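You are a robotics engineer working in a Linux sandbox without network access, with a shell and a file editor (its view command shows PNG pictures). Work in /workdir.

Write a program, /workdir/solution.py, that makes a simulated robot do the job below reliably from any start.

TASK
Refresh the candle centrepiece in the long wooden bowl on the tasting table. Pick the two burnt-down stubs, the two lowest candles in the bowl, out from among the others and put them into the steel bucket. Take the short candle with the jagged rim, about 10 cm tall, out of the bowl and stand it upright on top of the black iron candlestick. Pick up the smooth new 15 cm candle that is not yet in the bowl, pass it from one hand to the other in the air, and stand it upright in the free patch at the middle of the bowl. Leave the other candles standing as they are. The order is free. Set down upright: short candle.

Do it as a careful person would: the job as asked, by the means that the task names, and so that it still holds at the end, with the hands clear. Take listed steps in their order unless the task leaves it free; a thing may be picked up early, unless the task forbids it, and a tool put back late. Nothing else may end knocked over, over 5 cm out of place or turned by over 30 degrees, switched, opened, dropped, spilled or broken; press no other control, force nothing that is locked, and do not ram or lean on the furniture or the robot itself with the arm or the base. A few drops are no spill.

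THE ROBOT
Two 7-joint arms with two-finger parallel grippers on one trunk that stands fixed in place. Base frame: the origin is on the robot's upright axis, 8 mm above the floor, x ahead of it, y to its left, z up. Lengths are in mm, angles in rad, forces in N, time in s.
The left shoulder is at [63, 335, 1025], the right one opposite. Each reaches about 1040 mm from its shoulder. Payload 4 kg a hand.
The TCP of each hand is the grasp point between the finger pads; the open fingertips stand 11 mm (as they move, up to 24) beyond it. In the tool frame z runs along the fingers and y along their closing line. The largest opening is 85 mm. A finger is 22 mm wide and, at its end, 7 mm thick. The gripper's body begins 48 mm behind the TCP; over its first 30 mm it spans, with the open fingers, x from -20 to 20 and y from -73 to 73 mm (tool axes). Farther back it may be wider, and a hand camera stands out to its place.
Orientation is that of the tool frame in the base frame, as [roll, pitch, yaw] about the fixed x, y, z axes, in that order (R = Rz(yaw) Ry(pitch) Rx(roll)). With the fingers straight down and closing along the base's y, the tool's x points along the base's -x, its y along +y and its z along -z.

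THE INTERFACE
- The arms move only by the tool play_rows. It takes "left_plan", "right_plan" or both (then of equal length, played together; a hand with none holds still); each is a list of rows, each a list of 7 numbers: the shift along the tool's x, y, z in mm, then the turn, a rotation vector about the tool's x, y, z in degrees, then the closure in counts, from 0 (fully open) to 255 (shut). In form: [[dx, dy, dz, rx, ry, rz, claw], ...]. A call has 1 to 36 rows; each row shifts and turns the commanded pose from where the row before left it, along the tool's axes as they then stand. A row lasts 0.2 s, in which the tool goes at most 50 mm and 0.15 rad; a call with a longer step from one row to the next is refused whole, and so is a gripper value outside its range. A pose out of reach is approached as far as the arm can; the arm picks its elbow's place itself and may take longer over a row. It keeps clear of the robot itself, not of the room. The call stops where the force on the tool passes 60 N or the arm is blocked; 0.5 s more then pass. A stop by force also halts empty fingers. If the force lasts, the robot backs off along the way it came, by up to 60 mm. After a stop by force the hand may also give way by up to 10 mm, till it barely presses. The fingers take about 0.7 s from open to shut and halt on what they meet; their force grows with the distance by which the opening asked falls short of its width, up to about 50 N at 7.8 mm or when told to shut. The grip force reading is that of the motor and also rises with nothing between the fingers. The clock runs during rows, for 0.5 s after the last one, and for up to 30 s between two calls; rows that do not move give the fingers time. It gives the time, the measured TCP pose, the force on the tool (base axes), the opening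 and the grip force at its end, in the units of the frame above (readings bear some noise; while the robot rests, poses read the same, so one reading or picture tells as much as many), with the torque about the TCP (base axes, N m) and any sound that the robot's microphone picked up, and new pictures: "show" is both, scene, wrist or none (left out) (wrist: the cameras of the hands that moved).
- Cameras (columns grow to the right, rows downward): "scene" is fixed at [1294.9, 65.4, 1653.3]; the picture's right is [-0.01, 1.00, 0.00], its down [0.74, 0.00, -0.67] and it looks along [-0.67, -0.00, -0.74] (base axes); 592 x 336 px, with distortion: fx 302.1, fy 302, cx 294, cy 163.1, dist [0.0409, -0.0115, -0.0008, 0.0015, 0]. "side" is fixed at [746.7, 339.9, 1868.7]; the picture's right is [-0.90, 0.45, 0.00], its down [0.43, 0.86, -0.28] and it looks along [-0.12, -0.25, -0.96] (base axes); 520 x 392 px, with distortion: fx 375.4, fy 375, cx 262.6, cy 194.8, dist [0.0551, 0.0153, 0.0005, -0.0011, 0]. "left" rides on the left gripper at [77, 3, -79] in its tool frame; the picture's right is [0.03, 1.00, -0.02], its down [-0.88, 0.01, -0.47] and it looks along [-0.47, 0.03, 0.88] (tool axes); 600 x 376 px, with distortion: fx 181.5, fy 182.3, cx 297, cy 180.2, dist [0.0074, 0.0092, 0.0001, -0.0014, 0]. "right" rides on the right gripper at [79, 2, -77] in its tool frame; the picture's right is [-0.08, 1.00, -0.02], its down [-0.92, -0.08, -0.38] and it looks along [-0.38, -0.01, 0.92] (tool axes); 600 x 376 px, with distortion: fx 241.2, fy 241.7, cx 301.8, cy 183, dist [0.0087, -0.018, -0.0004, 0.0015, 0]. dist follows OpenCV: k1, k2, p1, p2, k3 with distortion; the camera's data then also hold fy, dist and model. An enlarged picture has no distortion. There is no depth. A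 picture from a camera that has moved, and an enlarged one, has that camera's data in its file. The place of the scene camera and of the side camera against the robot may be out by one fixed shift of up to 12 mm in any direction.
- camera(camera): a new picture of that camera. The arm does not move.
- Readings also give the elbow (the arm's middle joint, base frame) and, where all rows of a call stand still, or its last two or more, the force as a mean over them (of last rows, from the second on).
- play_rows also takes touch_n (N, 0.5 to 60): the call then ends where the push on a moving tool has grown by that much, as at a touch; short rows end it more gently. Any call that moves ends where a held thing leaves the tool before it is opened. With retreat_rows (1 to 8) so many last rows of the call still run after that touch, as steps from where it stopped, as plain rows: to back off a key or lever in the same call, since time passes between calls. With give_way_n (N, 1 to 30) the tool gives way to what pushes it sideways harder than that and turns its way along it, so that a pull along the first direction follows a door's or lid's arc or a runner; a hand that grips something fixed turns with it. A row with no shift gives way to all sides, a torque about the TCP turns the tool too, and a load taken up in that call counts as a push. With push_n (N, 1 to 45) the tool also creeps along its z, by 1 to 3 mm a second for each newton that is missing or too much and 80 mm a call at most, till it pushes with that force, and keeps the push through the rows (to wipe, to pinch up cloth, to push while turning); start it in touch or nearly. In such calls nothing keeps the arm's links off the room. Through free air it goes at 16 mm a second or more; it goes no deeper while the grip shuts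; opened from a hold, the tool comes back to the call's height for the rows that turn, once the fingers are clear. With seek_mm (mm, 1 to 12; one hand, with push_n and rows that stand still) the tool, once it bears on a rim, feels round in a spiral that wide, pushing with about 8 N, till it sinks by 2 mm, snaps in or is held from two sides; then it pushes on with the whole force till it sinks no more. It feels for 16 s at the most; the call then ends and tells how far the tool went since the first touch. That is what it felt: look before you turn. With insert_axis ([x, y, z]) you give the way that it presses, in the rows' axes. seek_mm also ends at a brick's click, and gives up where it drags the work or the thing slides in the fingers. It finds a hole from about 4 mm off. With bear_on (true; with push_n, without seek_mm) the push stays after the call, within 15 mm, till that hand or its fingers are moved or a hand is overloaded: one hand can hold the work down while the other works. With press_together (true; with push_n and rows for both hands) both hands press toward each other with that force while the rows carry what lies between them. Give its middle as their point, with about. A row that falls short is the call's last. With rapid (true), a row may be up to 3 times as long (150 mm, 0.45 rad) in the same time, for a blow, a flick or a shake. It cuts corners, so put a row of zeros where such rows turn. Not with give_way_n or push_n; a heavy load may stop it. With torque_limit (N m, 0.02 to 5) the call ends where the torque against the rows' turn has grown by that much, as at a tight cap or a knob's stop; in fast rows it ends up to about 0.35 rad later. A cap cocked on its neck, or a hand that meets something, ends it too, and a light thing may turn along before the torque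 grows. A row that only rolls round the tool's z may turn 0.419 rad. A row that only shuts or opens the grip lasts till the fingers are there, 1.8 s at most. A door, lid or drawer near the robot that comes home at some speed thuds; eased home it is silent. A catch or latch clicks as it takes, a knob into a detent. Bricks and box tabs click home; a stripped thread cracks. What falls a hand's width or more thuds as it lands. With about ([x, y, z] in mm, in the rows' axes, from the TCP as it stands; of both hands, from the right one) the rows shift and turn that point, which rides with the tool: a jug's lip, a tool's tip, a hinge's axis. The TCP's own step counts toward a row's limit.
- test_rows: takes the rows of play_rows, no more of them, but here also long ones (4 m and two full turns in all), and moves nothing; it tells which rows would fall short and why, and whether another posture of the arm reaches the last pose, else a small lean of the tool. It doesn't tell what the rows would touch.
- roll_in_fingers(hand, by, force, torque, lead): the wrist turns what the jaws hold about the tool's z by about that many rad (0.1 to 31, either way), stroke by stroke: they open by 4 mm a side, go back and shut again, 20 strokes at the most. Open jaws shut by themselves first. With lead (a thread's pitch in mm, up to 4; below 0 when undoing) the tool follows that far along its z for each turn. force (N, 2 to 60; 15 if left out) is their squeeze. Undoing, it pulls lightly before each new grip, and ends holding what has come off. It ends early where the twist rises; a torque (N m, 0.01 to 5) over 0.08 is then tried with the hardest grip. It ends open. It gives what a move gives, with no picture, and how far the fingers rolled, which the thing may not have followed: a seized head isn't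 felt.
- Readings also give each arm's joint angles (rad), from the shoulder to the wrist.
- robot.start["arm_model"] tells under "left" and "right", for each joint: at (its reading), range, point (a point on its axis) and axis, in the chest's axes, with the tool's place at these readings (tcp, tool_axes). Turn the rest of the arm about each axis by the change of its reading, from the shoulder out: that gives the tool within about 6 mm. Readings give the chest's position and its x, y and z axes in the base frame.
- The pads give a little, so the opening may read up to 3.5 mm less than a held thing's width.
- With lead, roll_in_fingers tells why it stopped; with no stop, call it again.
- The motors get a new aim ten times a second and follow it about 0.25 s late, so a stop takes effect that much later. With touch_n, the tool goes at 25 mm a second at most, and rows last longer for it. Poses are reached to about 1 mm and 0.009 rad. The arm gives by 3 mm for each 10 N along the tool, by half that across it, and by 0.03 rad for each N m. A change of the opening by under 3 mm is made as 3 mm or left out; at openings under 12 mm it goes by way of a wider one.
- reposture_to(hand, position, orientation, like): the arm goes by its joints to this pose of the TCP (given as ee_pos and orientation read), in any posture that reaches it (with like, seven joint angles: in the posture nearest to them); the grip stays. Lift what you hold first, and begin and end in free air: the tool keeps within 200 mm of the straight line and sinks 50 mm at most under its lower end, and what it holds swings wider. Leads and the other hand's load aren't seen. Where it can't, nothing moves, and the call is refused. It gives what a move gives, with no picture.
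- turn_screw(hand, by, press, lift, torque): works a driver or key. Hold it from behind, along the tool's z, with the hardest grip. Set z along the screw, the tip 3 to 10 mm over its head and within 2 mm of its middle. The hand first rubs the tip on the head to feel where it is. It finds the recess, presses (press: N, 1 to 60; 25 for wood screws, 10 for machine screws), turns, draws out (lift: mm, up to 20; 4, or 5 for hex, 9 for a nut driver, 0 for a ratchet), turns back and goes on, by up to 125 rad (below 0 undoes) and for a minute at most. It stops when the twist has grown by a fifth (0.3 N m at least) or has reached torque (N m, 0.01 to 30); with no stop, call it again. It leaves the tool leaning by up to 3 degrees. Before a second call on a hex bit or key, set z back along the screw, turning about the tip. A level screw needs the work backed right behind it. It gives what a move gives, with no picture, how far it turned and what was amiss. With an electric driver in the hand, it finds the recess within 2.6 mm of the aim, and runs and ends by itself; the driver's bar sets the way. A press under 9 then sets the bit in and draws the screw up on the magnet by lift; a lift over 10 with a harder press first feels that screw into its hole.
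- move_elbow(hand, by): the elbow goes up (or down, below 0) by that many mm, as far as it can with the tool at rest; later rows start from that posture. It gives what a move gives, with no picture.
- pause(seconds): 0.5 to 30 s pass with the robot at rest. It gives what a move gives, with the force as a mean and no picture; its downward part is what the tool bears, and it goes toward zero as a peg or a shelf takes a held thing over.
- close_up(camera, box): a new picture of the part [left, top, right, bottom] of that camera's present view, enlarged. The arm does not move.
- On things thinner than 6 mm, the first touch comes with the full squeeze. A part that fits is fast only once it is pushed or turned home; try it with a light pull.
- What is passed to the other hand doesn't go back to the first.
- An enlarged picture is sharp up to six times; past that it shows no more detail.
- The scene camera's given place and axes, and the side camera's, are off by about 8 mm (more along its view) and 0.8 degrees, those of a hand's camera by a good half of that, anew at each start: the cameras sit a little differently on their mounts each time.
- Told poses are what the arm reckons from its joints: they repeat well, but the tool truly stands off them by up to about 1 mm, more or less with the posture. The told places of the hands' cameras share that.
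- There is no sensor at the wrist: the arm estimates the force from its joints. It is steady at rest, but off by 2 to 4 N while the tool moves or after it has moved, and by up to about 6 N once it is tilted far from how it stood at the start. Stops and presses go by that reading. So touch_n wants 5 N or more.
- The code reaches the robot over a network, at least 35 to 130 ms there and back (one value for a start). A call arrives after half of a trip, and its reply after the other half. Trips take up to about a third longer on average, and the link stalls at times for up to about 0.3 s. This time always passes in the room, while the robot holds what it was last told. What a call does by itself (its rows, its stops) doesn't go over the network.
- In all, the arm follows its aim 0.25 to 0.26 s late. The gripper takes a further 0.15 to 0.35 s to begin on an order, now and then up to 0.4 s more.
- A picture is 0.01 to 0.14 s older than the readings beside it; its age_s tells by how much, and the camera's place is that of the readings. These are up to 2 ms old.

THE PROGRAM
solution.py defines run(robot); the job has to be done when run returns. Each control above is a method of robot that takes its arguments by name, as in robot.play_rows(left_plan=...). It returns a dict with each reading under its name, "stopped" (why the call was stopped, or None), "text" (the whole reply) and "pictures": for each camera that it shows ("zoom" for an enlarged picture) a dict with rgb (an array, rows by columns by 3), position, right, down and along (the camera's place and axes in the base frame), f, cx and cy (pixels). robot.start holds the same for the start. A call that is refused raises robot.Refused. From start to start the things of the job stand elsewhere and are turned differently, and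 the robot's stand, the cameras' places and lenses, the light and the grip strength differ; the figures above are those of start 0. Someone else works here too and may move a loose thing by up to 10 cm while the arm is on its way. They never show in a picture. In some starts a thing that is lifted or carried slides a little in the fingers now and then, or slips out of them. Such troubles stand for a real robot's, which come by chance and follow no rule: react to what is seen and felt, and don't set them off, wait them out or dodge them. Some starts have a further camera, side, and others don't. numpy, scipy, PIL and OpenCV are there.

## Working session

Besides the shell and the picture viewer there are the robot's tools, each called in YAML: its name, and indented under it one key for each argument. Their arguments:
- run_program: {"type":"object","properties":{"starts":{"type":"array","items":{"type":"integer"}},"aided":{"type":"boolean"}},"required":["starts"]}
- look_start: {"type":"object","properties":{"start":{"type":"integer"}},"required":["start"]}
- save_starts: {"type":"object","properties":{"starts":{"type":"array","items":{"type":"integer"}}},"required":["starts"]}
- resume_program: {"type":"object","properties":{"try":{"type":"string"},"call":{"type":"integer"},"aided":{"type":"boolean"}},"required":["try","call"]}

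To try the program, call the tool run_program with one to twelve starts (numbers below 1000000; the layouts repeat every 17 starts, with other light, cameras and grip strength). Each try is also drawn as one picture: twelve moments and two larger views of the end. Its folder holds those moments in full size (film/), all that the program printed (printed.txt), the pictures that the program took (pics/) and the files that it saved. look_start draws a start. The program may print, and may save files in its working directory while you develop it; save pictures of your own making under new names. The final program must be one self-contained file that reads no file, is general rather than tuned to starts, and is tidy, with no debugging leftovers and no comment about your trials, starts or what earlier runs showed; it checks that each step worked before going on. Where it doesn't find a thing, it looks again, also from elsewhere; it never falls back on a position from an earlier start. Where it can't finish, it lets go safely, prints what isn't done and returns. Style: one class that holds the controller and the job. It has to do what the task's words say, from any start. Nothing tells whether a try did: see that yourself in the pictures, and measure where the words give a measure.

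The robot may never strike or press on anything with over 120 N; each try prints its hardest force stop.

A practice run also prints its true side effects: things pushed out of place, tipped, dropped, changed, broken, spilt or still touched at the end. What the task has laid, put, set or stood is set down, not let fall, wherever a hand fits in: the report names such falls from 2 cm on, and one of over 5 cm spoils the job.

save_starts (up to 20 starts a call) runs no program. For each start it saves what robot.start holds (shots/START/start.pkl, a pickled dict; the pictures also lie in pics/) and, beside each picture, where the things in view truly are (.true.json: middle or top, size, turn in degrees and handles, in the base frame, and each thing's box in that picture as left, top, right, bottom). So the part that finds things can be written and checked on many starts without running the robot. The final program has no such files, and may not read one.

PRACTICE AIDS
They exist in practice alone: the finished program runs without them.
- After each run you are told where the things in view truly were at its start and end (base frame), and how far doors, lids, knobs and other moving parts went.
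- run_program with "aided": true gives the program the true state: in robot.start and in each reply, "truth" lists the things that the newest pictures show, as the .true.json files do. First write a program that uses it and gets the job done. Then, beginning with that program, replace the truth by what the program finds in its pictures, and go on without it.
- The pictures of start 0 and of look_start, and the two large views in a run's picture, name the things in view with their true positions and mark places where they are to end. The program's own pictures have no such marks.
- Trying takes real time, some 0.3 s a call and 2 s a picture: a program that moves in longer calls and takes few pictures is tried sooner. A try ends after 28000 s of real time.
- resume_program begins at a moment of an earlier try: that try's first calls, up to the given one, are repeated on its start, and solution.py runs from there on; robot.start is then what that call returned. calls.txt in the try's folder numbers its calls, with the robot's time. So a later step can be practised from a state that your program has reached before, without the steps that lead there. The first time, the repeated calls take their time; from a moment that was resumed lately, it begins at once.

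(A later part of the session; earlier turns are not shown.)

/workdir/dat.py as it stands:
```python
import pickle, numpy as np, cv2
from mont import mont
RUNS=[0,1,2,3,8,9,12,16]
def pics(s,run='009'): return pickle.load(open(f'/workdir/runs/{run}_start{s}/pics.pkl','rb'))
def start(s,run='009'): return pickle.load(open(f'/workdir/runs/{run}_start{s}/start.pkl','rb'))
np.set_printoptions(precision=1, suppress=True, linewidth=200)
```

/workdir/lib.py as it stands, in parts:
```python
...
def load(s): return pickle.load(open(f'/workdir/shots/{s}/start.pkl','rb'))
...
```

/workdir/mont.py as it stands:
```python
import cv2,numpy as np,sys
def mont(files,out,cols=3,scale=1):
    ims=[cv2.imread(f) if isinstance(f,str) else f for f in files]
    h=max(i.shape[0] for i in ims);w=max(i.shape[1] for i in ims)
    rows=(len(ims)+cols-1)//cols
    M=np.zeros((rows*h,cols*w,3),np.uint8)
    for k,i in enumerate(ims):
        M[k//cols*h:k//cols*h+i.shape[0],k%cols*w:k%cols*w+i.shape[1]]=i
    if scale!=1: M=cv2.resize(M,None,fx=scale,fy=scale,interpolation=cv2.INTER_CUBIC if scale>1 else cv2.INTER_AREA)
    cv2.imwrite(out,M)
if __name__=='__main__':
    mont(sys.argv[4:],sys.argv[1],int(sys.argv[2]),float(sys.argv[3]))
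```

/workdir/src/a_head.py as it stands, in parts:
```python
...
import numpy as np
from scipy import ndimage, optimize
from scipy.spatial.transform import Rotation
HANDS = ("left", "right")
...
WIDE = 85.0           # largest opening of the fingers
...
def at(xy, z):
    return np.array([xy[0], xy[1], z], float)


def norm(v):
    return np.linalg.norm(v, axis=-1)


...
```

View /workdir/v/a.png

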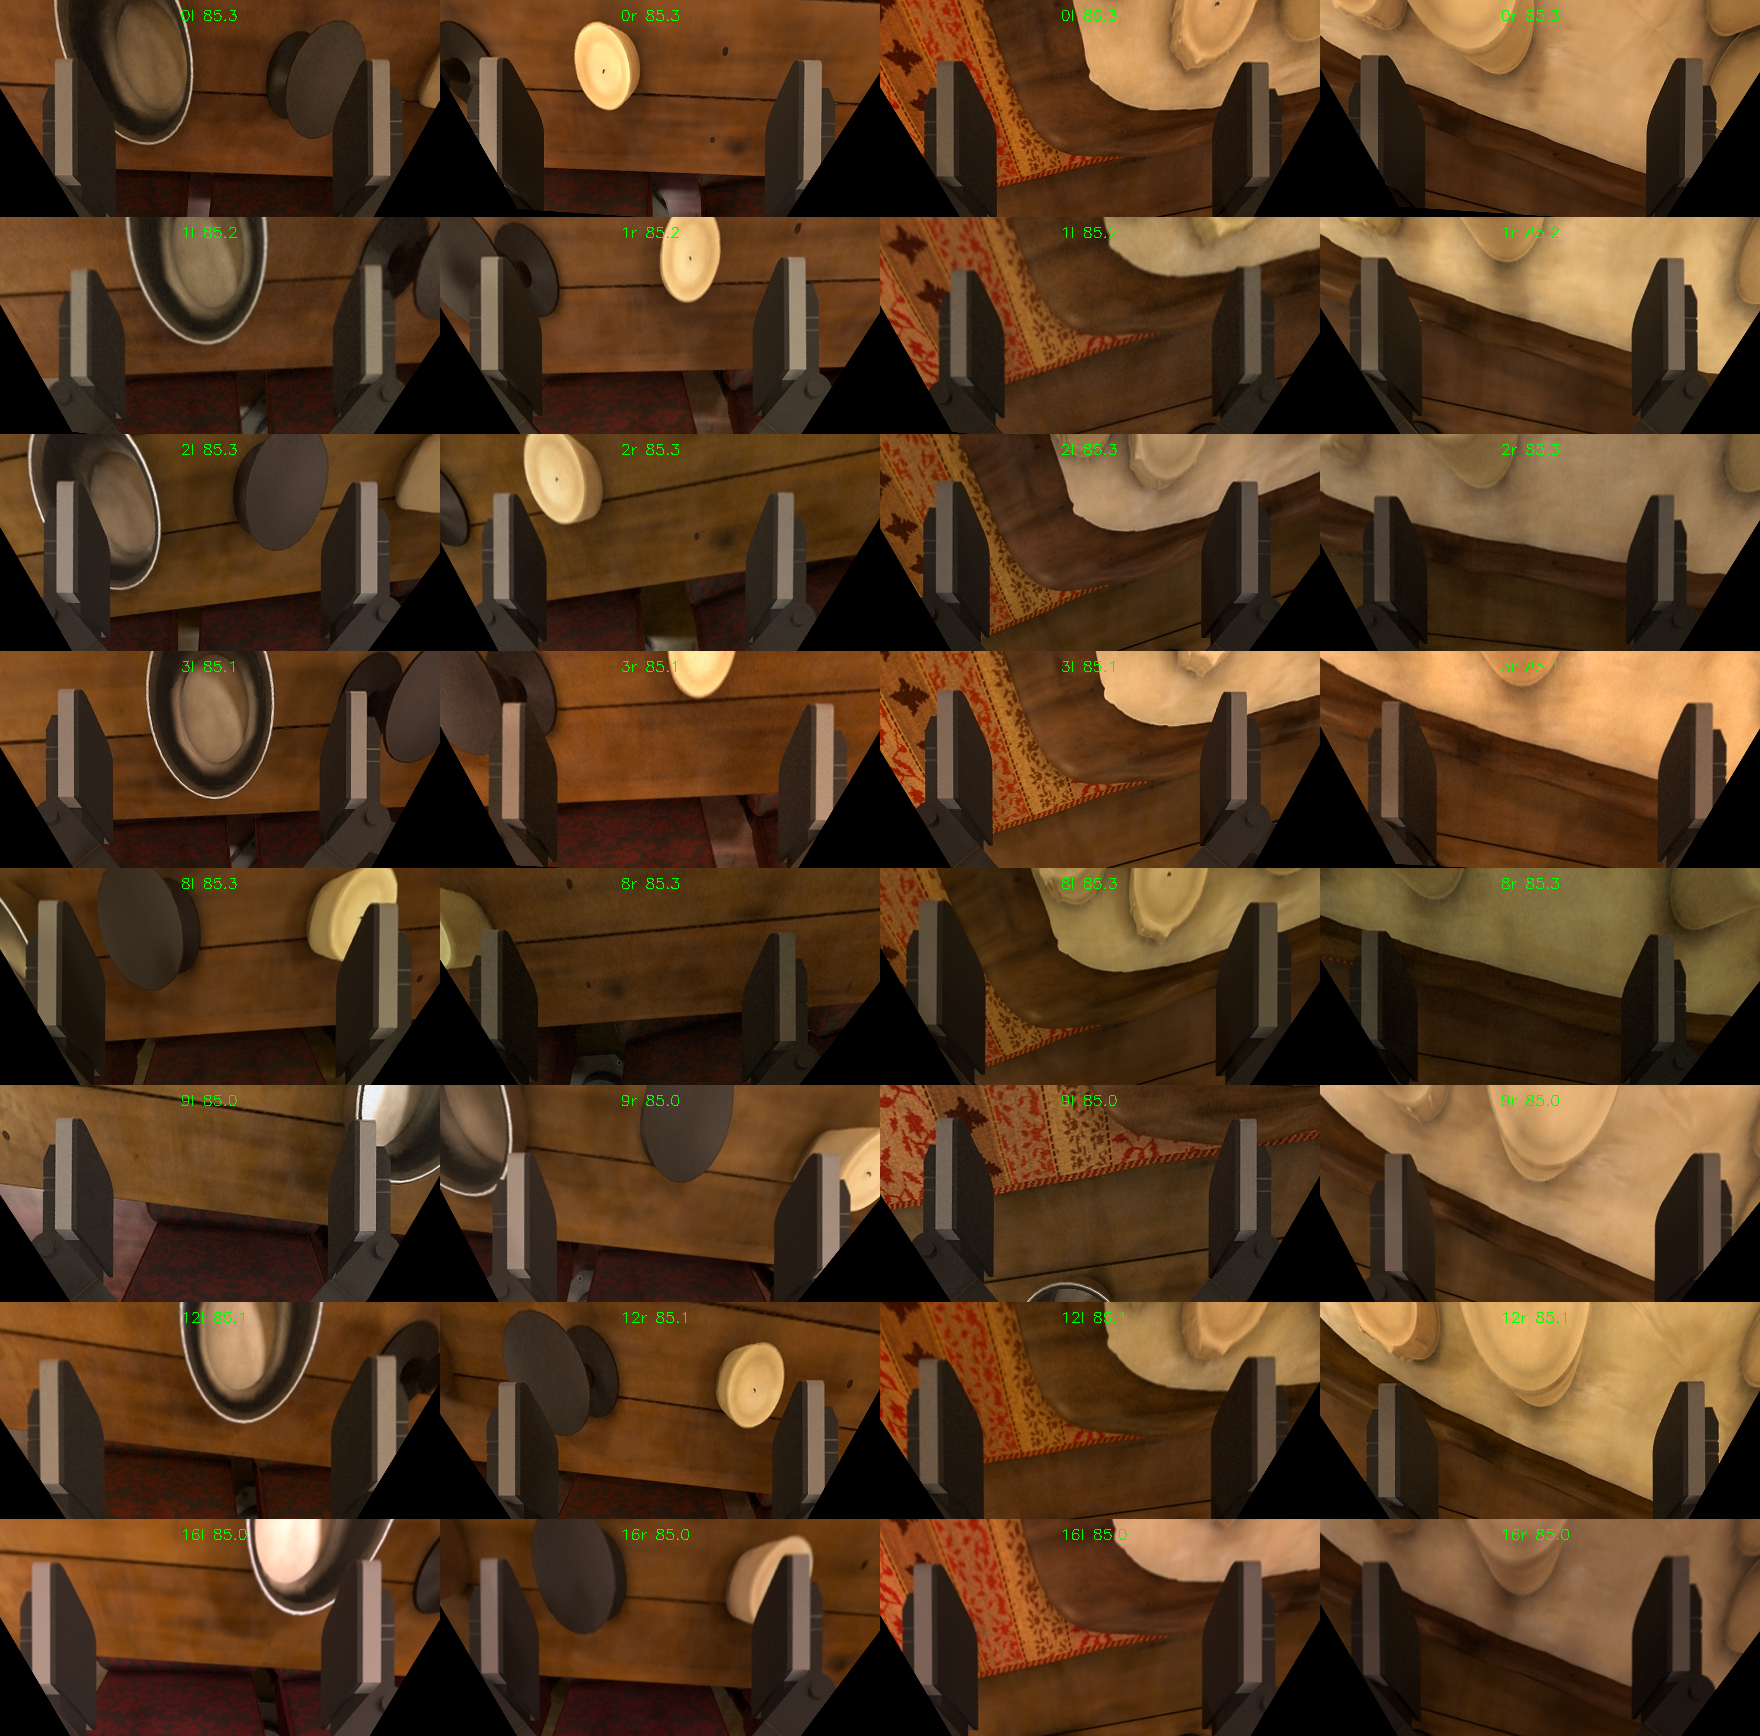

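```bash
cd /workdir && cat > src/b_vision.py <<'EOF'
def view_of(picture):
    """A picture without distortion, with its camera's origin and projection matrix."""
    rgb = picture["rgb"].astype(np.float32)
    lens = np.array([[picture["f"], 0, picture["cx"]], [0, picture.get("fy", picture["f"]), picture["cy"]], [0, 0, 1]])
    if "dist" in picture:
        maps = cv2.initUndistortRectifyMap(lens, np.array(picture["dist"]), None, lens, rgb.shape[1::-1], cv2.CV_32FC1)
        rgb = cv2.remap(rgb, *maps, cv2.INTER_LINEAR, borderMode=cv2.BORDER_REPLICATE)
    axes = np.array([picture["right"], picture["down"], picture["along"]])
    return {"rgb": rgb, "origin": np.array(picture["position"]), "matrix": lens @ axes, "f": picture["f"]}


def project(view, points):
    q = (points - view["origin"]) @ view["matrix"].T
    return q[..., :2] / np.maximum(q[..., 2:], 1.0)


def ray(view, pixel):
    direction = np.linalg.solve(view["matrix"], [*pixel, 1.0])
    return direction / norm(direction)


def on_level(view, direction, z):
    return view["origin"] + direction * (z - view["origin"][2]) / min(direction[2], -1e-3)


def sample(view, image, points):
    """The image's values at a grid of points in space, and which of these the picture holds."""
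    uv = project(view, points).astype(np.float32)
    inside = np.all((uv > 0) & (uv < np.array(image.shape[1::-1]) - 1), axis=-1)
    return cv2.remap(image, uv, None, cv2.INTER_LINEAR, borderMode=cv2.BORDER_REPLICATE), inside


def level_grid(centre, reach, step):
    """Points on the level of centre, indexed by x and y."""
    x, y = np.meshgrid(*(np.arange(-r, r + step, step) for r in np.broadcast_to(reach, 2)), indexing="ij")
    return centre + np.stack([x, y, 0 * x], axis=-1)


def meeting_point(origins, directions):
    """The point nearest to all the rays."""
    across = np.eye(3) - directions[:, :, None] * directions[:, None, :]
    return np.linalg.lstsq(across.sum(axis=0), np.einsum("nij,nj->i", across, origins), rcond=None)[0]


def find_wicks(view, near):
    """Rays to the small dark spots that have plain bright wax all round, at about the distance of near."""
    scale = view["f"] / max((near - view["origin"]) @ view["matrix"][2], 30)
    grey = cv2.GaussianBlur(view["rgb"].mean(axis=2), (0, 0), max(0.5, 0.3 * scale))
    size = 2 * int(4 * scale + 1.5) + 1
    plain = cv2.morphologyEx(grey, cv2.MORPH_CLOSE, cv2.getStructuringElement(cv2.MORPH_ELLIPSE, (size, size)))
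    dark = 1 - grey / (plain + 1)
    labels, _ = ndimage.label(dark > 0.3, np.ones((3, 3)))
    turn = np.linspace(0, 2 * np.pi, 32, endpoint=False)
    rings = scale * np.array([8, 11, 14])[:, None, None] * np.stack([np.cos(turn), np.sin(turn)], axis=-1)
    bright, found = np.percentile(grey, 99), []
    for label, box in enumerate(ndimage.find_objects(labels), 1):
        spot = np.where(labels[box] == label, dark[box], 0)
        if spot.max() > 0.42 and max(spot.shape) < 30 * scale and spot.sum() > scale ** 2:
            centre = np.add(ndimage.center_of_mass(spot), [box[0].start, box[1].start])[::-1]
            around = cv2.remap(grey, (centre + rings).astype(np.float32), None, cv2.INTER_LINEAR)
            low, middle = np.percentile(around, [6, 50])
            if low > 0.66 * middle and middle > 0.5 * bright:
                found.append(ray(view, centre))
    return found


def find_circle(view, centre, reach, radii, step):
    """The best level circle at the height of centre: the share of it that shows as an edge, its
    middle and its radius."""
    grid = level_grid(centre, np.add(reach, max(radii)), step)
    rgb, inside = sample(view, np.log(cv2.GaussianBlur(view["rgb"], (0, 0), 0.8) + 20), grid)
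    rgb = cv2.GaussianBlur(rgb, (0, 0), 0.8)
    slope = cv2.Sobel(rgb, cv2.CV_32F, 0, 1) + 1j * cv2.Sobel(rgb, cv2.CV_32F, 1, 0)
    edges = (slope ** 2).sum(axis=2)
    edges *= inside / (np.abs(edges) + 0.15)
    offsets = level_grid(np.zeros(3), step * np.ceil(max(radii) / step + 4), step) @ [1, 1j, 0]
    allowed = np.all(np.abs(grid - centre)[..., :2] <= reach, axis=-1)
    best = (0.0, centre, 0.0)
    for radius in radii:
        ring = np.exp(-0.5 * ((np.abs(offsets) - radius) / (0.8 * step)) ** 2)
        share = signal.fftconvolve(edges, ring * np.exp(-2j * np.angle(offsets)) / ring.sum(), "same").real * allowed
        k = np.unravel_index(share.argmax(), share.shape)
        if share[k] > best[0]:
            best = (share[k], grid[k], radius)
    return best


def mount_error(view, p, axes):
    """The shift of a hand's camera, in the tool's axes, that puts the light edges of the open
    finger pads where its picture shows them."""
    grey = np.log(cv2.GaussianBlur(view["rgb"][..., 2], (0, 0), 1.0) + 10)
    inner, outer, rear = WIDE / 2 + 2, WIDE / 2 + 7, -26.0
    edges = [(inner, z, 1, 0) for z in np.linspace(rear + 1, 10, 14)]
    edges += [(outer, z, -1, 0) for z in np.linspace(rear + 1, 0, 8)]
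    edges += [(y, rear, 0, 1.5) for y in np.linspace(inner + 1, outer - 1, 8)]
    spots = np.array([[(11, side * (y + k * dy), z + k * dz) for y, z, dy, dz in edges for side in (-1, 1)]
                      for k in (0.6, -0.6)])
    shift = np.zeros(3)
    for reach, count in ((12, 33), (1, 11)):
        shifts = shift + np.array(list(itertools.product(np.linspace(-reach, reach, count), repeat=3)))
        light, dark = (sample(view, grey, p + (side - shifts[:, None]).reshape(count ** 2, -1, 3) @ axes.T)[0]
                       for side in spots)
        shift = shifts[np.tanh(2 * (light - dark)).reshape(len(shifts), -1).mean(axis=1).argmax()]
    return shift


EOF
sed -i 's/from scipy import ndimage, optimize/from scipy import ndimage, signal/' src/a_head.py
cat >> dat.py <<'EOF'
exec(open('/workdir/src/a_head.py').read()+open('/workdir/src/b_vision.py').read())
def bgr(v): return np.clip(v['rgb'][...,::-1],0,255).astype(np.uint8).copy()
EOF
cat > t6.py <<'EOF'
from dat import *
import time
M={}
for s in RUNS:
    out=[]
    P=pics(s)
    for h in HANDS:
      for p in P:
        if p['tag']=='fingers' and p['cam']==h:
            t=time.time(); e=mount_error(view_of(p),*p['poses'][h]); out.append(str(e)); M.setdefault((s,h),e)
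    print(s,*out,round(time.time()-t,2))
print(np.mean(list(M.values()),0),np.std(list(M.values()),0))
pickle.dump(M,open('mount009.pkl','wb'))
print({k:P[0][k] for k in ('along','f','cx','cy')},{k:P[1][k] for k in ('along','f','cx','cy')}, P[1].keys())
EOF
python3 t6.py
```

```text
0 [-1.1 -0.5  3. ] [-0.5 -0.8  2.8] [-2.5  2.8  7.2] [-2.2  2.5  6.2] 0.31
1 [ 4.3 -1.5 -6.2] [ 4.5 -1.3 -6.8] [ 1.1  5.2 -5.8] [ 1.3  5.5 -5.8] 0.3
2 [ 2.2  1.  -3.6] [ 1.7  1.  -4.2] [ 6.5  5.5 -6.5] [ 6.5  5.2 -6. ] 0.3
3 [  4.8   2.8 -11.1] [  4.5   2.8 -10.1] [ 0.  -2.2  0. ] [-0.2 -2.  -0.2] 0.3
8 [-5.5  0.6  3. ] [-5.5  0.4  2.2] [ 3.2  6.8 -1.5] [ 3.5  6.8 -1.1] 0.3
9 [ 1.9  1.5 -8.6] [ 2.   1.5 -9. ] [-0.3 -3.8  5. ] [-1.1 -3.5  6.2] 0.3
12 [-4.7  0.8  9. ] [-4.9  1.   8.8] [ 1.  -0.2  6.8] [ 0.8 -0.2  7.2] 0.3
16 [-3.5  4.   1.5] [-3.3  3.8  1.3] [ 0.2  4.5 -5. ] [ 0.8  4.3 -5.2] 0.3
[ 0.5  1.7 -0.8] [3.3 2.9 5.9]
{'along': array([ 0.2, -0. , -1. ]), 'f': 194.9, 'cx': 294.4, 'cy': 196.5} {'along': array([ 0.2, -0. , -1. ]), 'f': 774.7, 'cx': -305.9, 'cy': 553.1} dict_keys(['position', 'right', 'down', 'along', 'f', 'cx', 'cy', 'age_s', 'rgb', 'cam', 'tag', 'zoom', 'poses', 'truth', 'opening'])
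```

```bash
cd /workdir && sed -i 's/((12, 33), (1, 11))/((18, 45), (1, 11))/' src/b_vision.py && cat > t7.py <<'EOF'
from dat import *
M=pickle.load(open('mount009.pkl','rb'))
def cal(s,p):
    v=view_of(p); v['origin']=v['origin']+p['poses'][p['cam']][1]@M[s,p['cam']]; return v
def key(t): return {'candle stub':'A' if t['size'][-1]>56 else 'B','short ragged candle':'R','new pillar candle':'N','steel spittoon':'K','iron candlestick':'S'}.get(t['name'])
DROP={'A':13,'B':11,'R':28,'N':2}
if __name__=='__main__':
  ims=[]
  for s in RUNS:
    P=pics(s); obs={}
    T0={key(t):t for t in start(s)['truth'] if key(t)}
    for i,p in enumerate(P):
        if not p['zoom'] or p['tag']=='fingers': continue
        v=cal(s,p); c=on_level(v,ray(v,(300,188)),870)
        W=find_wicks(v,c)
        im=bgr(v)
        for d in W: cv2.circle(im,tuple(project(v,v['origin']+100*d).astype(int)),16,(0,255,0),2)
        if p['tag'][:2] in('s1','s2') and s in (1,8,9,16): ims.append(im)
        for t in p['truth']:
            k=key(t)
            if k in DROP and k in T0 and norm(np.array(t['centre'])-T0[k]['centre'])<1.5:
                X=at(t['centre'],t['foot_top_z'][1]-DROP[k])
                for d in W:
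                    if norm(np.cross(X-v['origin'],d))<12: obs.setdefault(k,[]).append((v['origin'],d,p['tag'][:2]))
    line=[]
    for k,o in sorted(obs.items()):
        O=np.array([x[0] for x in o]);D=np.array([x[1] for x in o]); X=meeting_point(O,D); t=T0[k]
        e=X-at(t['centre'],t['foot_top_z'][1]); a=np.radians(t['yaw']); loc=np.array([[np.cos(a),np.sin(a)],[-np.sin(a),np.cos(a)]])@e[:2]
        line.append(f"{k} n{len(o)} {e} loc{loc} r{norm(np.cross(X-O,D)).max():.1f}")
    print(s,' | '.join(line))
  mont(ims,'v/a.png',6,.5)
EOF
python3 t7.py
```

```text
Traceback (most recent call last):
  File "/workdir/t7.py", line 20, in <module>
    k=key(t)
  File "/workdir/t7.py", line 5, in key
    def key(t): return {'candle stub':'A' if t['size'][-1]>56 else 'B','short ragged candle':'R','new pillar candle':'N','steel spittoon':'K','iron candlestick':'S'}.get(t['name'])
                                             ~^^^^^^^^
KeyError: 'size'
```

View /workdir/v/a.png

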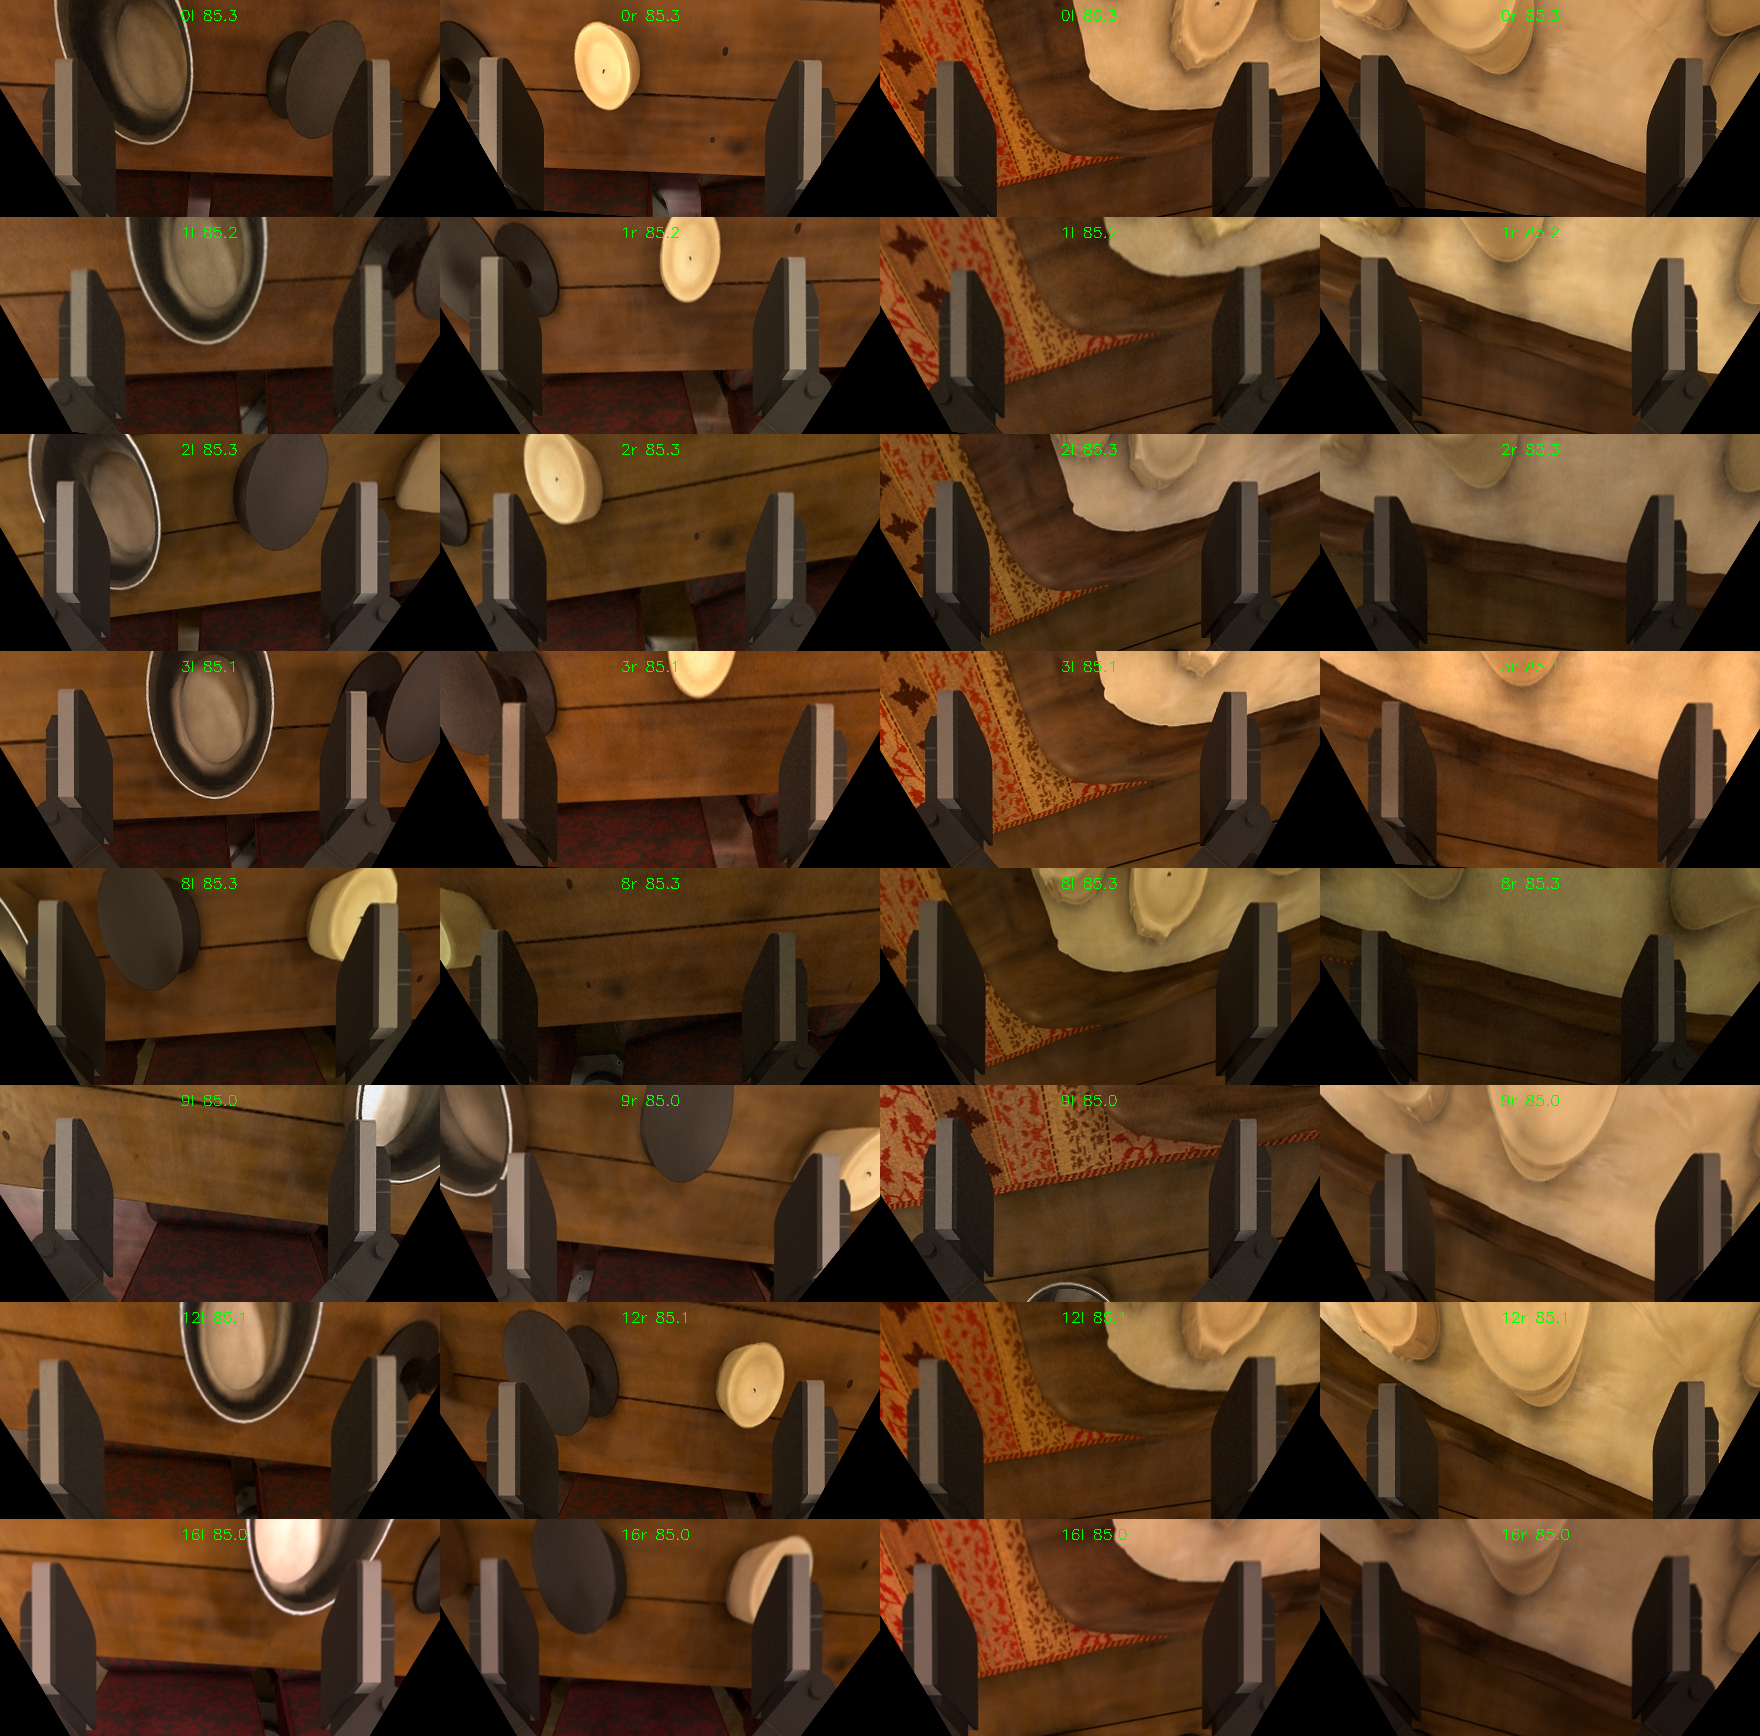

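```bash
cd /workdir && sed -i "s/t\['size'\]\[-1\]>56/t.get('size',[0])[-1]>56/" t7.py && rm v/a.png; python3 t7.py
```

```text
0 A n7 [  1.3  -0.1 -16.4] loc[-1.3  0.1] r4.7 | B n5 [  3.   -2.5 -20.5] loc[-3.5  1.8] r3.7 | N n3 [-0.6 -0.4 -4.9] loc[0.5 0.5] r0.9 | R n7 [  2.2  -1.6 -37.5] loc[ 0.1 -2.7] r5.1
1 A n7 [ -1.2   0.6 -12.2] loc[ 1.2 -0.5] r1.4 | B n6 [  1.    0.8 -16.9] loc[-1.3  0. ] r1.8 | N n3 [ 0.6  0.4 -6. ] loc[-0.6 -0.4] r0.9 | R n11 [ -1.9  -0.9 -34.5] loc[-1.5  1.5] r2.4
2 A n7 [  0.7  -0.4 -11. ] loc[-0.8 -0.2] r2.5 | B n7 [  0.8  -3.2 -20. ] loc[-3.2  0.9] r0.9 | N n3 [ 1.  -1.1 -5.8] loc[-0.5  1.4] r0.2 | R n7 [  2.1  -2.9 -32.9] loc[-3.5  0.5] r2.0
3 A n7 [  0.9  -1.5 -15.1] loc[-0.4  1.6] r3.5 | B n5 [  3.1  -4.8 -19.5] loc[-4.2  3.8] r2.8 | N n3 [-1.9 -0.5 -4.5] loc[1.9 0.4] r0.4 | R n7 [  2.3  -4.2 -38.5] loc[-4.3 -1.9] r2.7
8 A n6 [-0.3 -2.1 -8.5] loc[1.1 1.8] r3.4 | B n4 [  5.7  -4.1 -21.4] loc[0.2 7. ] r1.1 | N n3 [ 0.4 -1.7 -5.8] loc[-0.9  1.5] r0.8 | R n4 [  0.3  -5.1 -27.4] loc[-3.6  3.6] r3.8
9 A n6 [ -0.9   0.9 -10.1] loc[1.1 0.6] r2.7 | B n6 [  0.6   0.4 -13.6] loc[-0.7  0.1] r2.4 | N n3 [-0.6  0.7 -4. ] loc[ 0.7 -0.6] r0.6 | R n4 [ -0.   -1.8 -32.2] loc[-1.   1.4] r1.7
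12 A n7 [  2.1  -0.8 -17. ] loc[-1.6  1.5] r2.0 | B n6 [  2.6  -3.1 -20.1] loc[-3.6  1.8] r3.0 | N n3 [ 0.4 -0.9 -6.2] loc[-0.4  0.9] r0.6 | R n5 [  4.   -0.  -38.8] loc[-4.  -0.7] r1.6
16 A n6 [  1.6  -0.4 -10.6] loc[-1.4  0.8] r2.4 | B n6 [  4.6   1.3 -13.5] loc[-2.9  3.8] r2.5 | N n3 [-0.1  0.5 -4.9] loc[ 0.  -0.5] r0.8 | R n4 [  2.7  -0.7 -33.3] loc[-2.1 -1.9] r1.7
```

View /workdir/v/a.png

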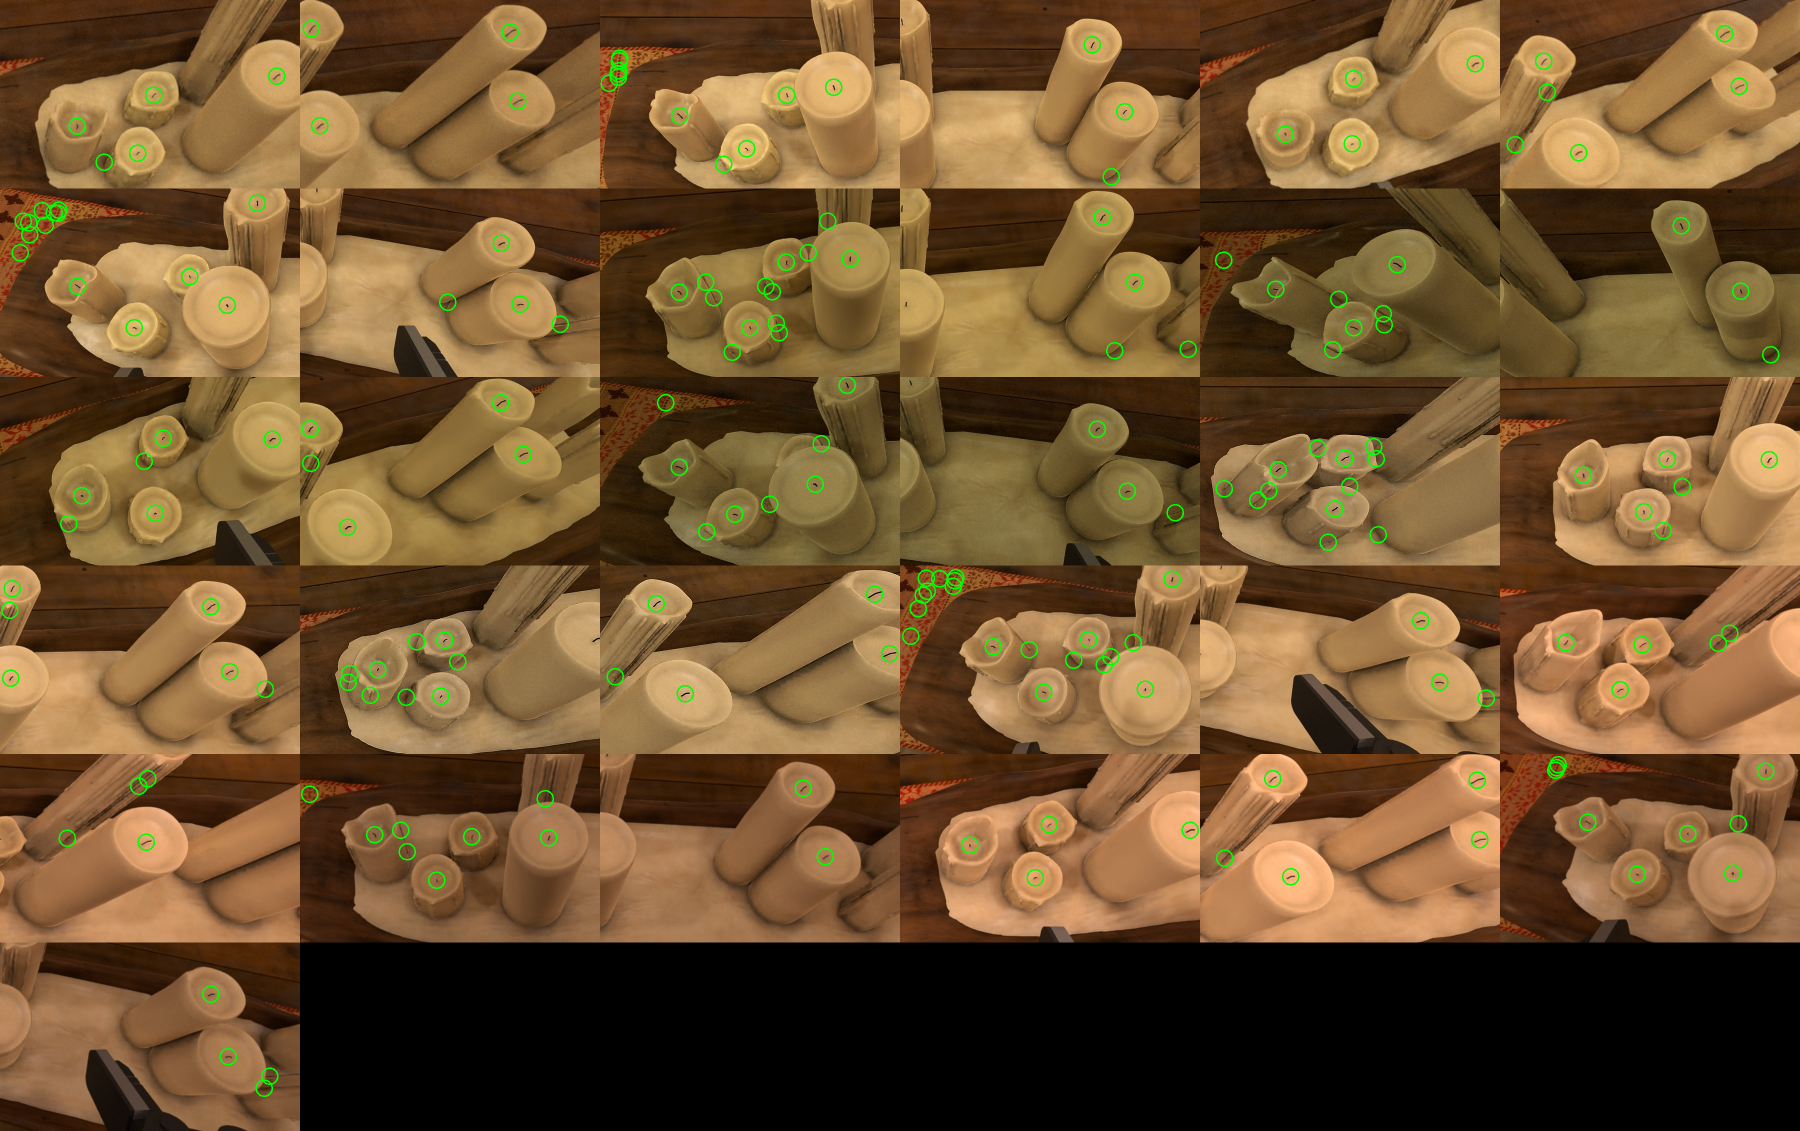

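```bash
cd /workdir && cat > t8.py <<'EOF'
from t7 import *
from scipy.optimize import least_squares
src=open('src/b_vision.py').read()
src=src[src.index('def find_wicks'):src.index('def find_circle')].replace('found.append(ray(view, centre))',
 '''col=cv2.remap(view["rgb"],(centre+rings).astype(np.float32),None,cv2.INTER_LINEAR).reshape(-1,3); m=np.median(col,0)
                found.append((ray(view, centre),[spot.max(),low/middle,np.percentile(around,94)/middle,middle/bright,spot.sum()/scale**2,max(spot.shape)/scale,m[2]/m[0],m[1]/m[0],scale,grey[box][labels[box]==label].min()/low]))''').replace('find_wicks','fw')
exec(src)
DROP={'A':13,'B':17,'R':34,'N':5}
F={0:[],1:[]}
for s in RUNS:
    P=pics(s); obs=[]
    T0={key(t):t for t in start(s)['truth'] if key(t)}
    mid=[t for t in start(s)['truth'] if 'middle' in t['name']][0]; a=np.radians(mid['yaw']-180); ax=np.array([[np.cos(a),-np.sin(a)],[np.sin(a),np.cos(a)]]); m=np.array(mid['top'])
    oth={str(i):at(m[:2]+ax@[u,v],m[2]+h-5) for i,(u,v,h) in enumerate(((-36, 150, 160), (86, 142, 186), (53, -119, 188), (-4, -186, 126)))}
    for i,p in enumerate(P):
        if not p['zoom'] or p['tag']=='fingers' or 'steel' in p['tag'] or 'iron' in p['tag']: continue
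        v=cal(s,p); c=on_level(v,ray(v,(300,188)),870 if 'new' not in p['tag'] else 905)
        X={key(t):at(t['centre'],t['foot_top_z'][1]-DROP[key(t)]) for t in p['truth'] if key(t) in DROP}; X.update(oth)
        for d,f in fw(v,c):
            k=min(X,key=lambda k:norm(np.cross(X[k]-v['origin'],d))); ok=norm(np.cross(X[k]-v['origin'],d))<(12 if k in DROP else 20)
            F[int(ok)].append(f)
            if ok and (k in oth or norm(X[k][:2]-T0[k]['centre'][:2])<1.5): obs.append((k,HANDS.index(p['cam']),*p['poses'][p['cam']],v['origin'],d,p['tag'][:2]!='si'))
    def solve(obs,mode):
        ks=sorted({o[0] for o in obs if sum(q[0]==o[0] for q in obs)>1}); obs=[o for o in obs if o[0] in ks]
        def rays(x):
            O=[];D=[]
            for k,h,t,R,o,d,_ in obs:
                Q=Rotation.from_rotvec(R@x[6*h:6*h+3]/1000).as_matrix(); piv=t+R@[11,0,-15]
                O.append(piv+Q@(o-piv)+R@x[6*h+3:6*h+6]); D.append(Q@d)
            return np.array(O),np.array(D)
        K=np.array([o[0] for o in obs])
        def pts(x):
            O,D=rays(x); return {k:meeting_point(O[K==k],D[K==k]) for k in ks},O,D
        def res(x):
            X,O,D=pts(x); return np.r_[np.cross(np.array([X[k] for k in K])-O,D).ravel(), x/np.tile([8]*3+[mode]*3,2)]
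        r=least_squares(res,np.zeros(12)); X=pts(r.x)[0]
        return f"{r.x} rms{np.sqrt((r.fun[:-12]**2).sum()/len(obs)):.1f} "+' '.join(f"{k}{X[k]-at(T0[k]['centre'],T0[k]['foot_top_z'][1])}" for k in ks if k in DROP)
    print(s,'all6',solve(obs,4)); print('  all3',solve(obs,.01)); print('  sur3',solve([o for o in obs if o[-1]],.01))
np.set_printoptions(precision=2)
print('peak low/mid hi/mid mid/bright area len b/r g/r scale core/low')
for k in (1,0):
    print(k,len(F[k])); print(np.percentile(F[k],[0,2,10,50,90,98,100],axis=0))
pickle.dump(F,open('v/F.pkl','wb'))
EOF
python3 t8.py | sed 's/  */ /g'
```

```text
0 all6 [-3.9 2.6 -4.4 0.6 -1.1 0.5 2.9 -3.2 -3.5 0.4 -1.4 -2.8] rms0.4 A[ 0.8 0.2 -13.5] B[ 2.5 -1.6 -17.2] N[ 0.4 -0.5 -4.1] R[ -0.1 -1.2 -33. ]
 all3 [-1.4 3.5 -2.5 0. -0. 0. 6.1 -6.2 -0.9 -0. -0. -0. ] rms0.7 A[ 0.4 -0.1 -14.2] B[ 2.3 -1.9 -17.5] N[-0.6 -0.7 -4. ] R[ -0.1 -1.7 -34.1]
 sur3 [ 1.5 4.8 1.2 0. -0. 0. 6.9 -7. 2.3 -0. -0. -0. ] rms0.6 A[ 1.6 1.5 -15.7] B[ 3.2 -0.5 -19.3] R[ 1. -0.1 -34.6]
1 all6 [-0.3 6.2 7.9 -0.6 2.5 -0.7 -3.2 6.6 -9. 0.6 1.5 -1.4] rms0.3 A[ -0.5 -1.8 -12.2] B[ 2.6 -1.6 -16.1] N[-1.4 -0.7 -4.4] R[ -1.3 -3. -34.4]
 all3 [-1.4 5.2 8. -0. 0. -0. -2. 9. -9. 0. 0. 0. ] rms0.5 A[ 0.2 0.4 -12.6] B[ 2.8 0.2 -16.1] N[ 0.9 0.2 -4.7] R[ -0.5 -0.9 -34.4]
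 sur3 [ -2.1 2.7 6. -0. 0. -0. -5. 7.7 -11.8 0. 0. 0. ] rms0.3 A[ 0.2 -0.9 -14.5] B[ 3.3 -0.9 -18.2] R[ -0.6 -2. -36.9]
2 all6 [ 2.5 2. -1.1 -0.8 1.2 -0.9 0.9 -6.8 3.8 -1.8 2.5 0. ] rms0.3 A[ 0.1 -1.4 -13.6] B[ -0.1 -3.4 -18.3] N[-0.4 -1.2 -5.1] R[ 1.6 -3.7 -35.2]
 all3 [ 2.5 1.7 -1.3 -0. 0. -0. -0.5 -8.1 3.3 -0. 0. 0. ] rms0.5 A[ 0.6 0. -12.5] B[ 0.3 -1.8 -18.1] N[ 1.2 -1. -5.2] R[ 2.3 -2.5 -34.1]
 sur3 [ 1.6 4.5 -4.6 -0. -0. -0. -1. -2.6 -0.5 0. 0. 0. ] rms0.4 A[ 1.7 -1. -11.5] B[ 1.5 -2.4 -15.6] R[ 3.2 -2.8 -33.5]
3 all6 [ 0.8 -0.8 -4.9 -0.1 0.5 0.1 5. -1.4 3. -2.7 -0.4 -1.1] rms0.3 A[ -0.9 -1.3 -12.6] B[ 0. -3.1 -16.6] N[-2.3 -0.8 -4.9] R[ -0.6 -3.9 -35.1]
 all3 [ 1.7 -0. -5.3 0. -0. 0. 6.9 -6.4 3.4 -0. -0. -0. ] rms0.5 A[ -0.5 -0.6 -12.6] B[ 0.6 -2.5 -16.9] N[-1.9 -0.5 -4.5] R[ -0.1 -3.3 -35.2]
 sur3 [ 2.5 5.1 -3.5 0. -0. 0. 8.3 -2.2 5. -0. -0. -0. ] rms0.3 A[ 1.2 -0.2 -10.7] B[ 2. -1.7 -14.5] R[ 1.3 -2.8 -32.6]
8 all6 [ 6.8 1.1 3.2 -0.3 0.2 -0.7 -1.4 2.5 -7. -0.3 0.7 -0. ] rms0.3 A[ 0.2 -0.4 -13.1] B[ 3.3 -0.9 -16.6] N[ 0.2 -0.9 -5.7] R[ 1.8 -1.5 -32.9]
 all3 [ 6.8 1.1 3.2 -0. -0. -0. -2.1 3. -7.3 -0. 0. 0. ] rms0.3 A[ 0.7 -0.2 -13.1] B[ 3.8 -0.7 -16.8] N[ 0.9 -1. -6. ] R[ 2.2 -1.4 -32.8]
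 sur3 [ 6.9 1.5 3.3 -0. -0. -0. -2.1 3.3 -7.4 0. 0. 0. ] rms0.3 A[ 0.9 -0.2 -13. ] B[ 4.3 -0.8 -17. ] R[ 2.3 -1.4 -32.6]
9 all6 [ 4. 3.3 0.4 -0.3 0.4 0.9 -0.6 1.1 -1. -0.3 0.7 -0.5] rms0.2 A[ 0.3 0.4 -12.3] B[ 2.8 -0.6 -16.4] N[ 0.2 -0.7 -5.5] R[ 2.2 -1.7 -34.6]
 all3 [ 5.3 3.1 0.5 -0. -0. 0. -1.1 0.5 -1.4 -0. 0. -0. ] rms0.2 A[ 0.6 1. -12.6] B[ 3. -0.1 -16.7] N[ 0.3 0.2 -5. ] R[ 2.5 -1.1 -34.9]
 sur3 [ 4.9 3.4 0.3 0. -0. 0. -1.3 0.9 -1.5 -0. -0. -0. ] rms0.2 A[ 0.6 0.9 -12.2] B[ 3.2 -0.2 -16.3] R[ 2.5 -1.3 -34.6]
12 all6 [-4.2 -0.1 2. 0.8 0.7 -1.2 -2.1 3.1 3.5 -0.6 -0.6 0.9] rms0.2 A[ 1.2 -1.9 -13.7] B[ 2. -3.5 -17.9] N[-0.4 -1.4 -5.1] R[ 3.4 -1.7 -36. ]
 all3 [-5.9 0.4 0.5 0. 0. -0. -1.1 2.2 4.8 0. -0. 0. ] rms0.4 A[ 1.3 -1.6 -13.5] B[ 1.9 -3.4 -17.7] N[ 0.1 -1.3 -6.4] R[ 3.3 -1.5 -35.5]
 sur3 [-6. -0.1 0.6 0. 0. -0. -1.5 1.7 3.8 -0. -0. 0. ] rms0.3 A[ 1. -1.9 -14. ] B[ 1.9 -3.6 -18.2] R[ 3.1 -1.6 -36. ]
16 all6 [-1.1 -1.9 6.9 0.1 0. 0.3 -2.1 -6. 7.6 0.2 -0.3 1.4] rms0.2 A[ 0.9 -0.4 -13. ] B[ 4.1 0.6 -16.4] N[ 0.2 0.4 -5.8] R[ 2.3 -1.5 -35.3]
 all3 [-2.3 -2.6 6.7 -0. 0. -0. -2. -6.1 8.2 0. -0. 0. ] rms0.3 A[ 0. -0.7 -12.4] B[ 3.1 0.3 -15.8] N[-0.1 0.6 -5.7] R[ 1.3 -1.7 -34.6]
 sur3 [-2.5 -3.4 6. -0. 0. -0. -2.3 -6.5 7.6 0. -0. 0. ] rms0.3 A[ -0.2 -0.8 -12.4] B[ 2.9 0.2 -15.9] R[ 1.2 -1.8 -34.8]
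peak low/mid hi/mid mid/bright area len b/r g/r scale core/low
1 331
[[ 0.44 0.66 1.01 0.72 1.48 1.93 0.4 0.7 1.02 0.05]
 [ 0.52 0.81 1.02 0.75 2.16 2.69 0.41 0.7 1.11 0.07]
 [ 0.63 0.88 1.02 0.78 3.12 3.17 0.42 0.72 1.21 0.1 ]
 [ 0.83 0.94 1.06 0.89 7.16 6.4 0.47 0.77 1.41 0.18]
 [ 0.91 0.97 1.12 0.97 19.69 13.18 0.54 0.81 3.35 0.4 ]
 [ 0.93 0.98 1.18 0.99 29.85 18.44 0.56 0.85 3.87 0.52]
 [ 0.95 0.98 1.23 1. 45.74 23.07 0.59 0.87 4.67 0.62]]
0 335
[[ 0.42 0.66 1.06 0.5 1.09 2.16 0.09 0.46 1.02 0.25]
 [ 0.42 0.66 1.07 0.5 1.34 2.56 0.13 0.49 1.07 0.41]
 [ 0.43 0.68 1.1 0.51 2.3 3.61 0.19 0.52 1.25 0.55]
 [ 0.46 0.73 1.21 0.56 5.72 8.38 0.38 0.7 1.41 0.69]
 [ 0.62 0.83 1.62 0.73 17.56 19.81 0.48 0.77 3.42 0.9 ]
 [ 0.68 0.9 1.8 0.83 23.54 24.24 0.52 0.81 3.93 0.94]
 [ 0.78 0.95 2.08 0.9 28.56 29.68 0.58 0.87 4.27 1.08]]
```

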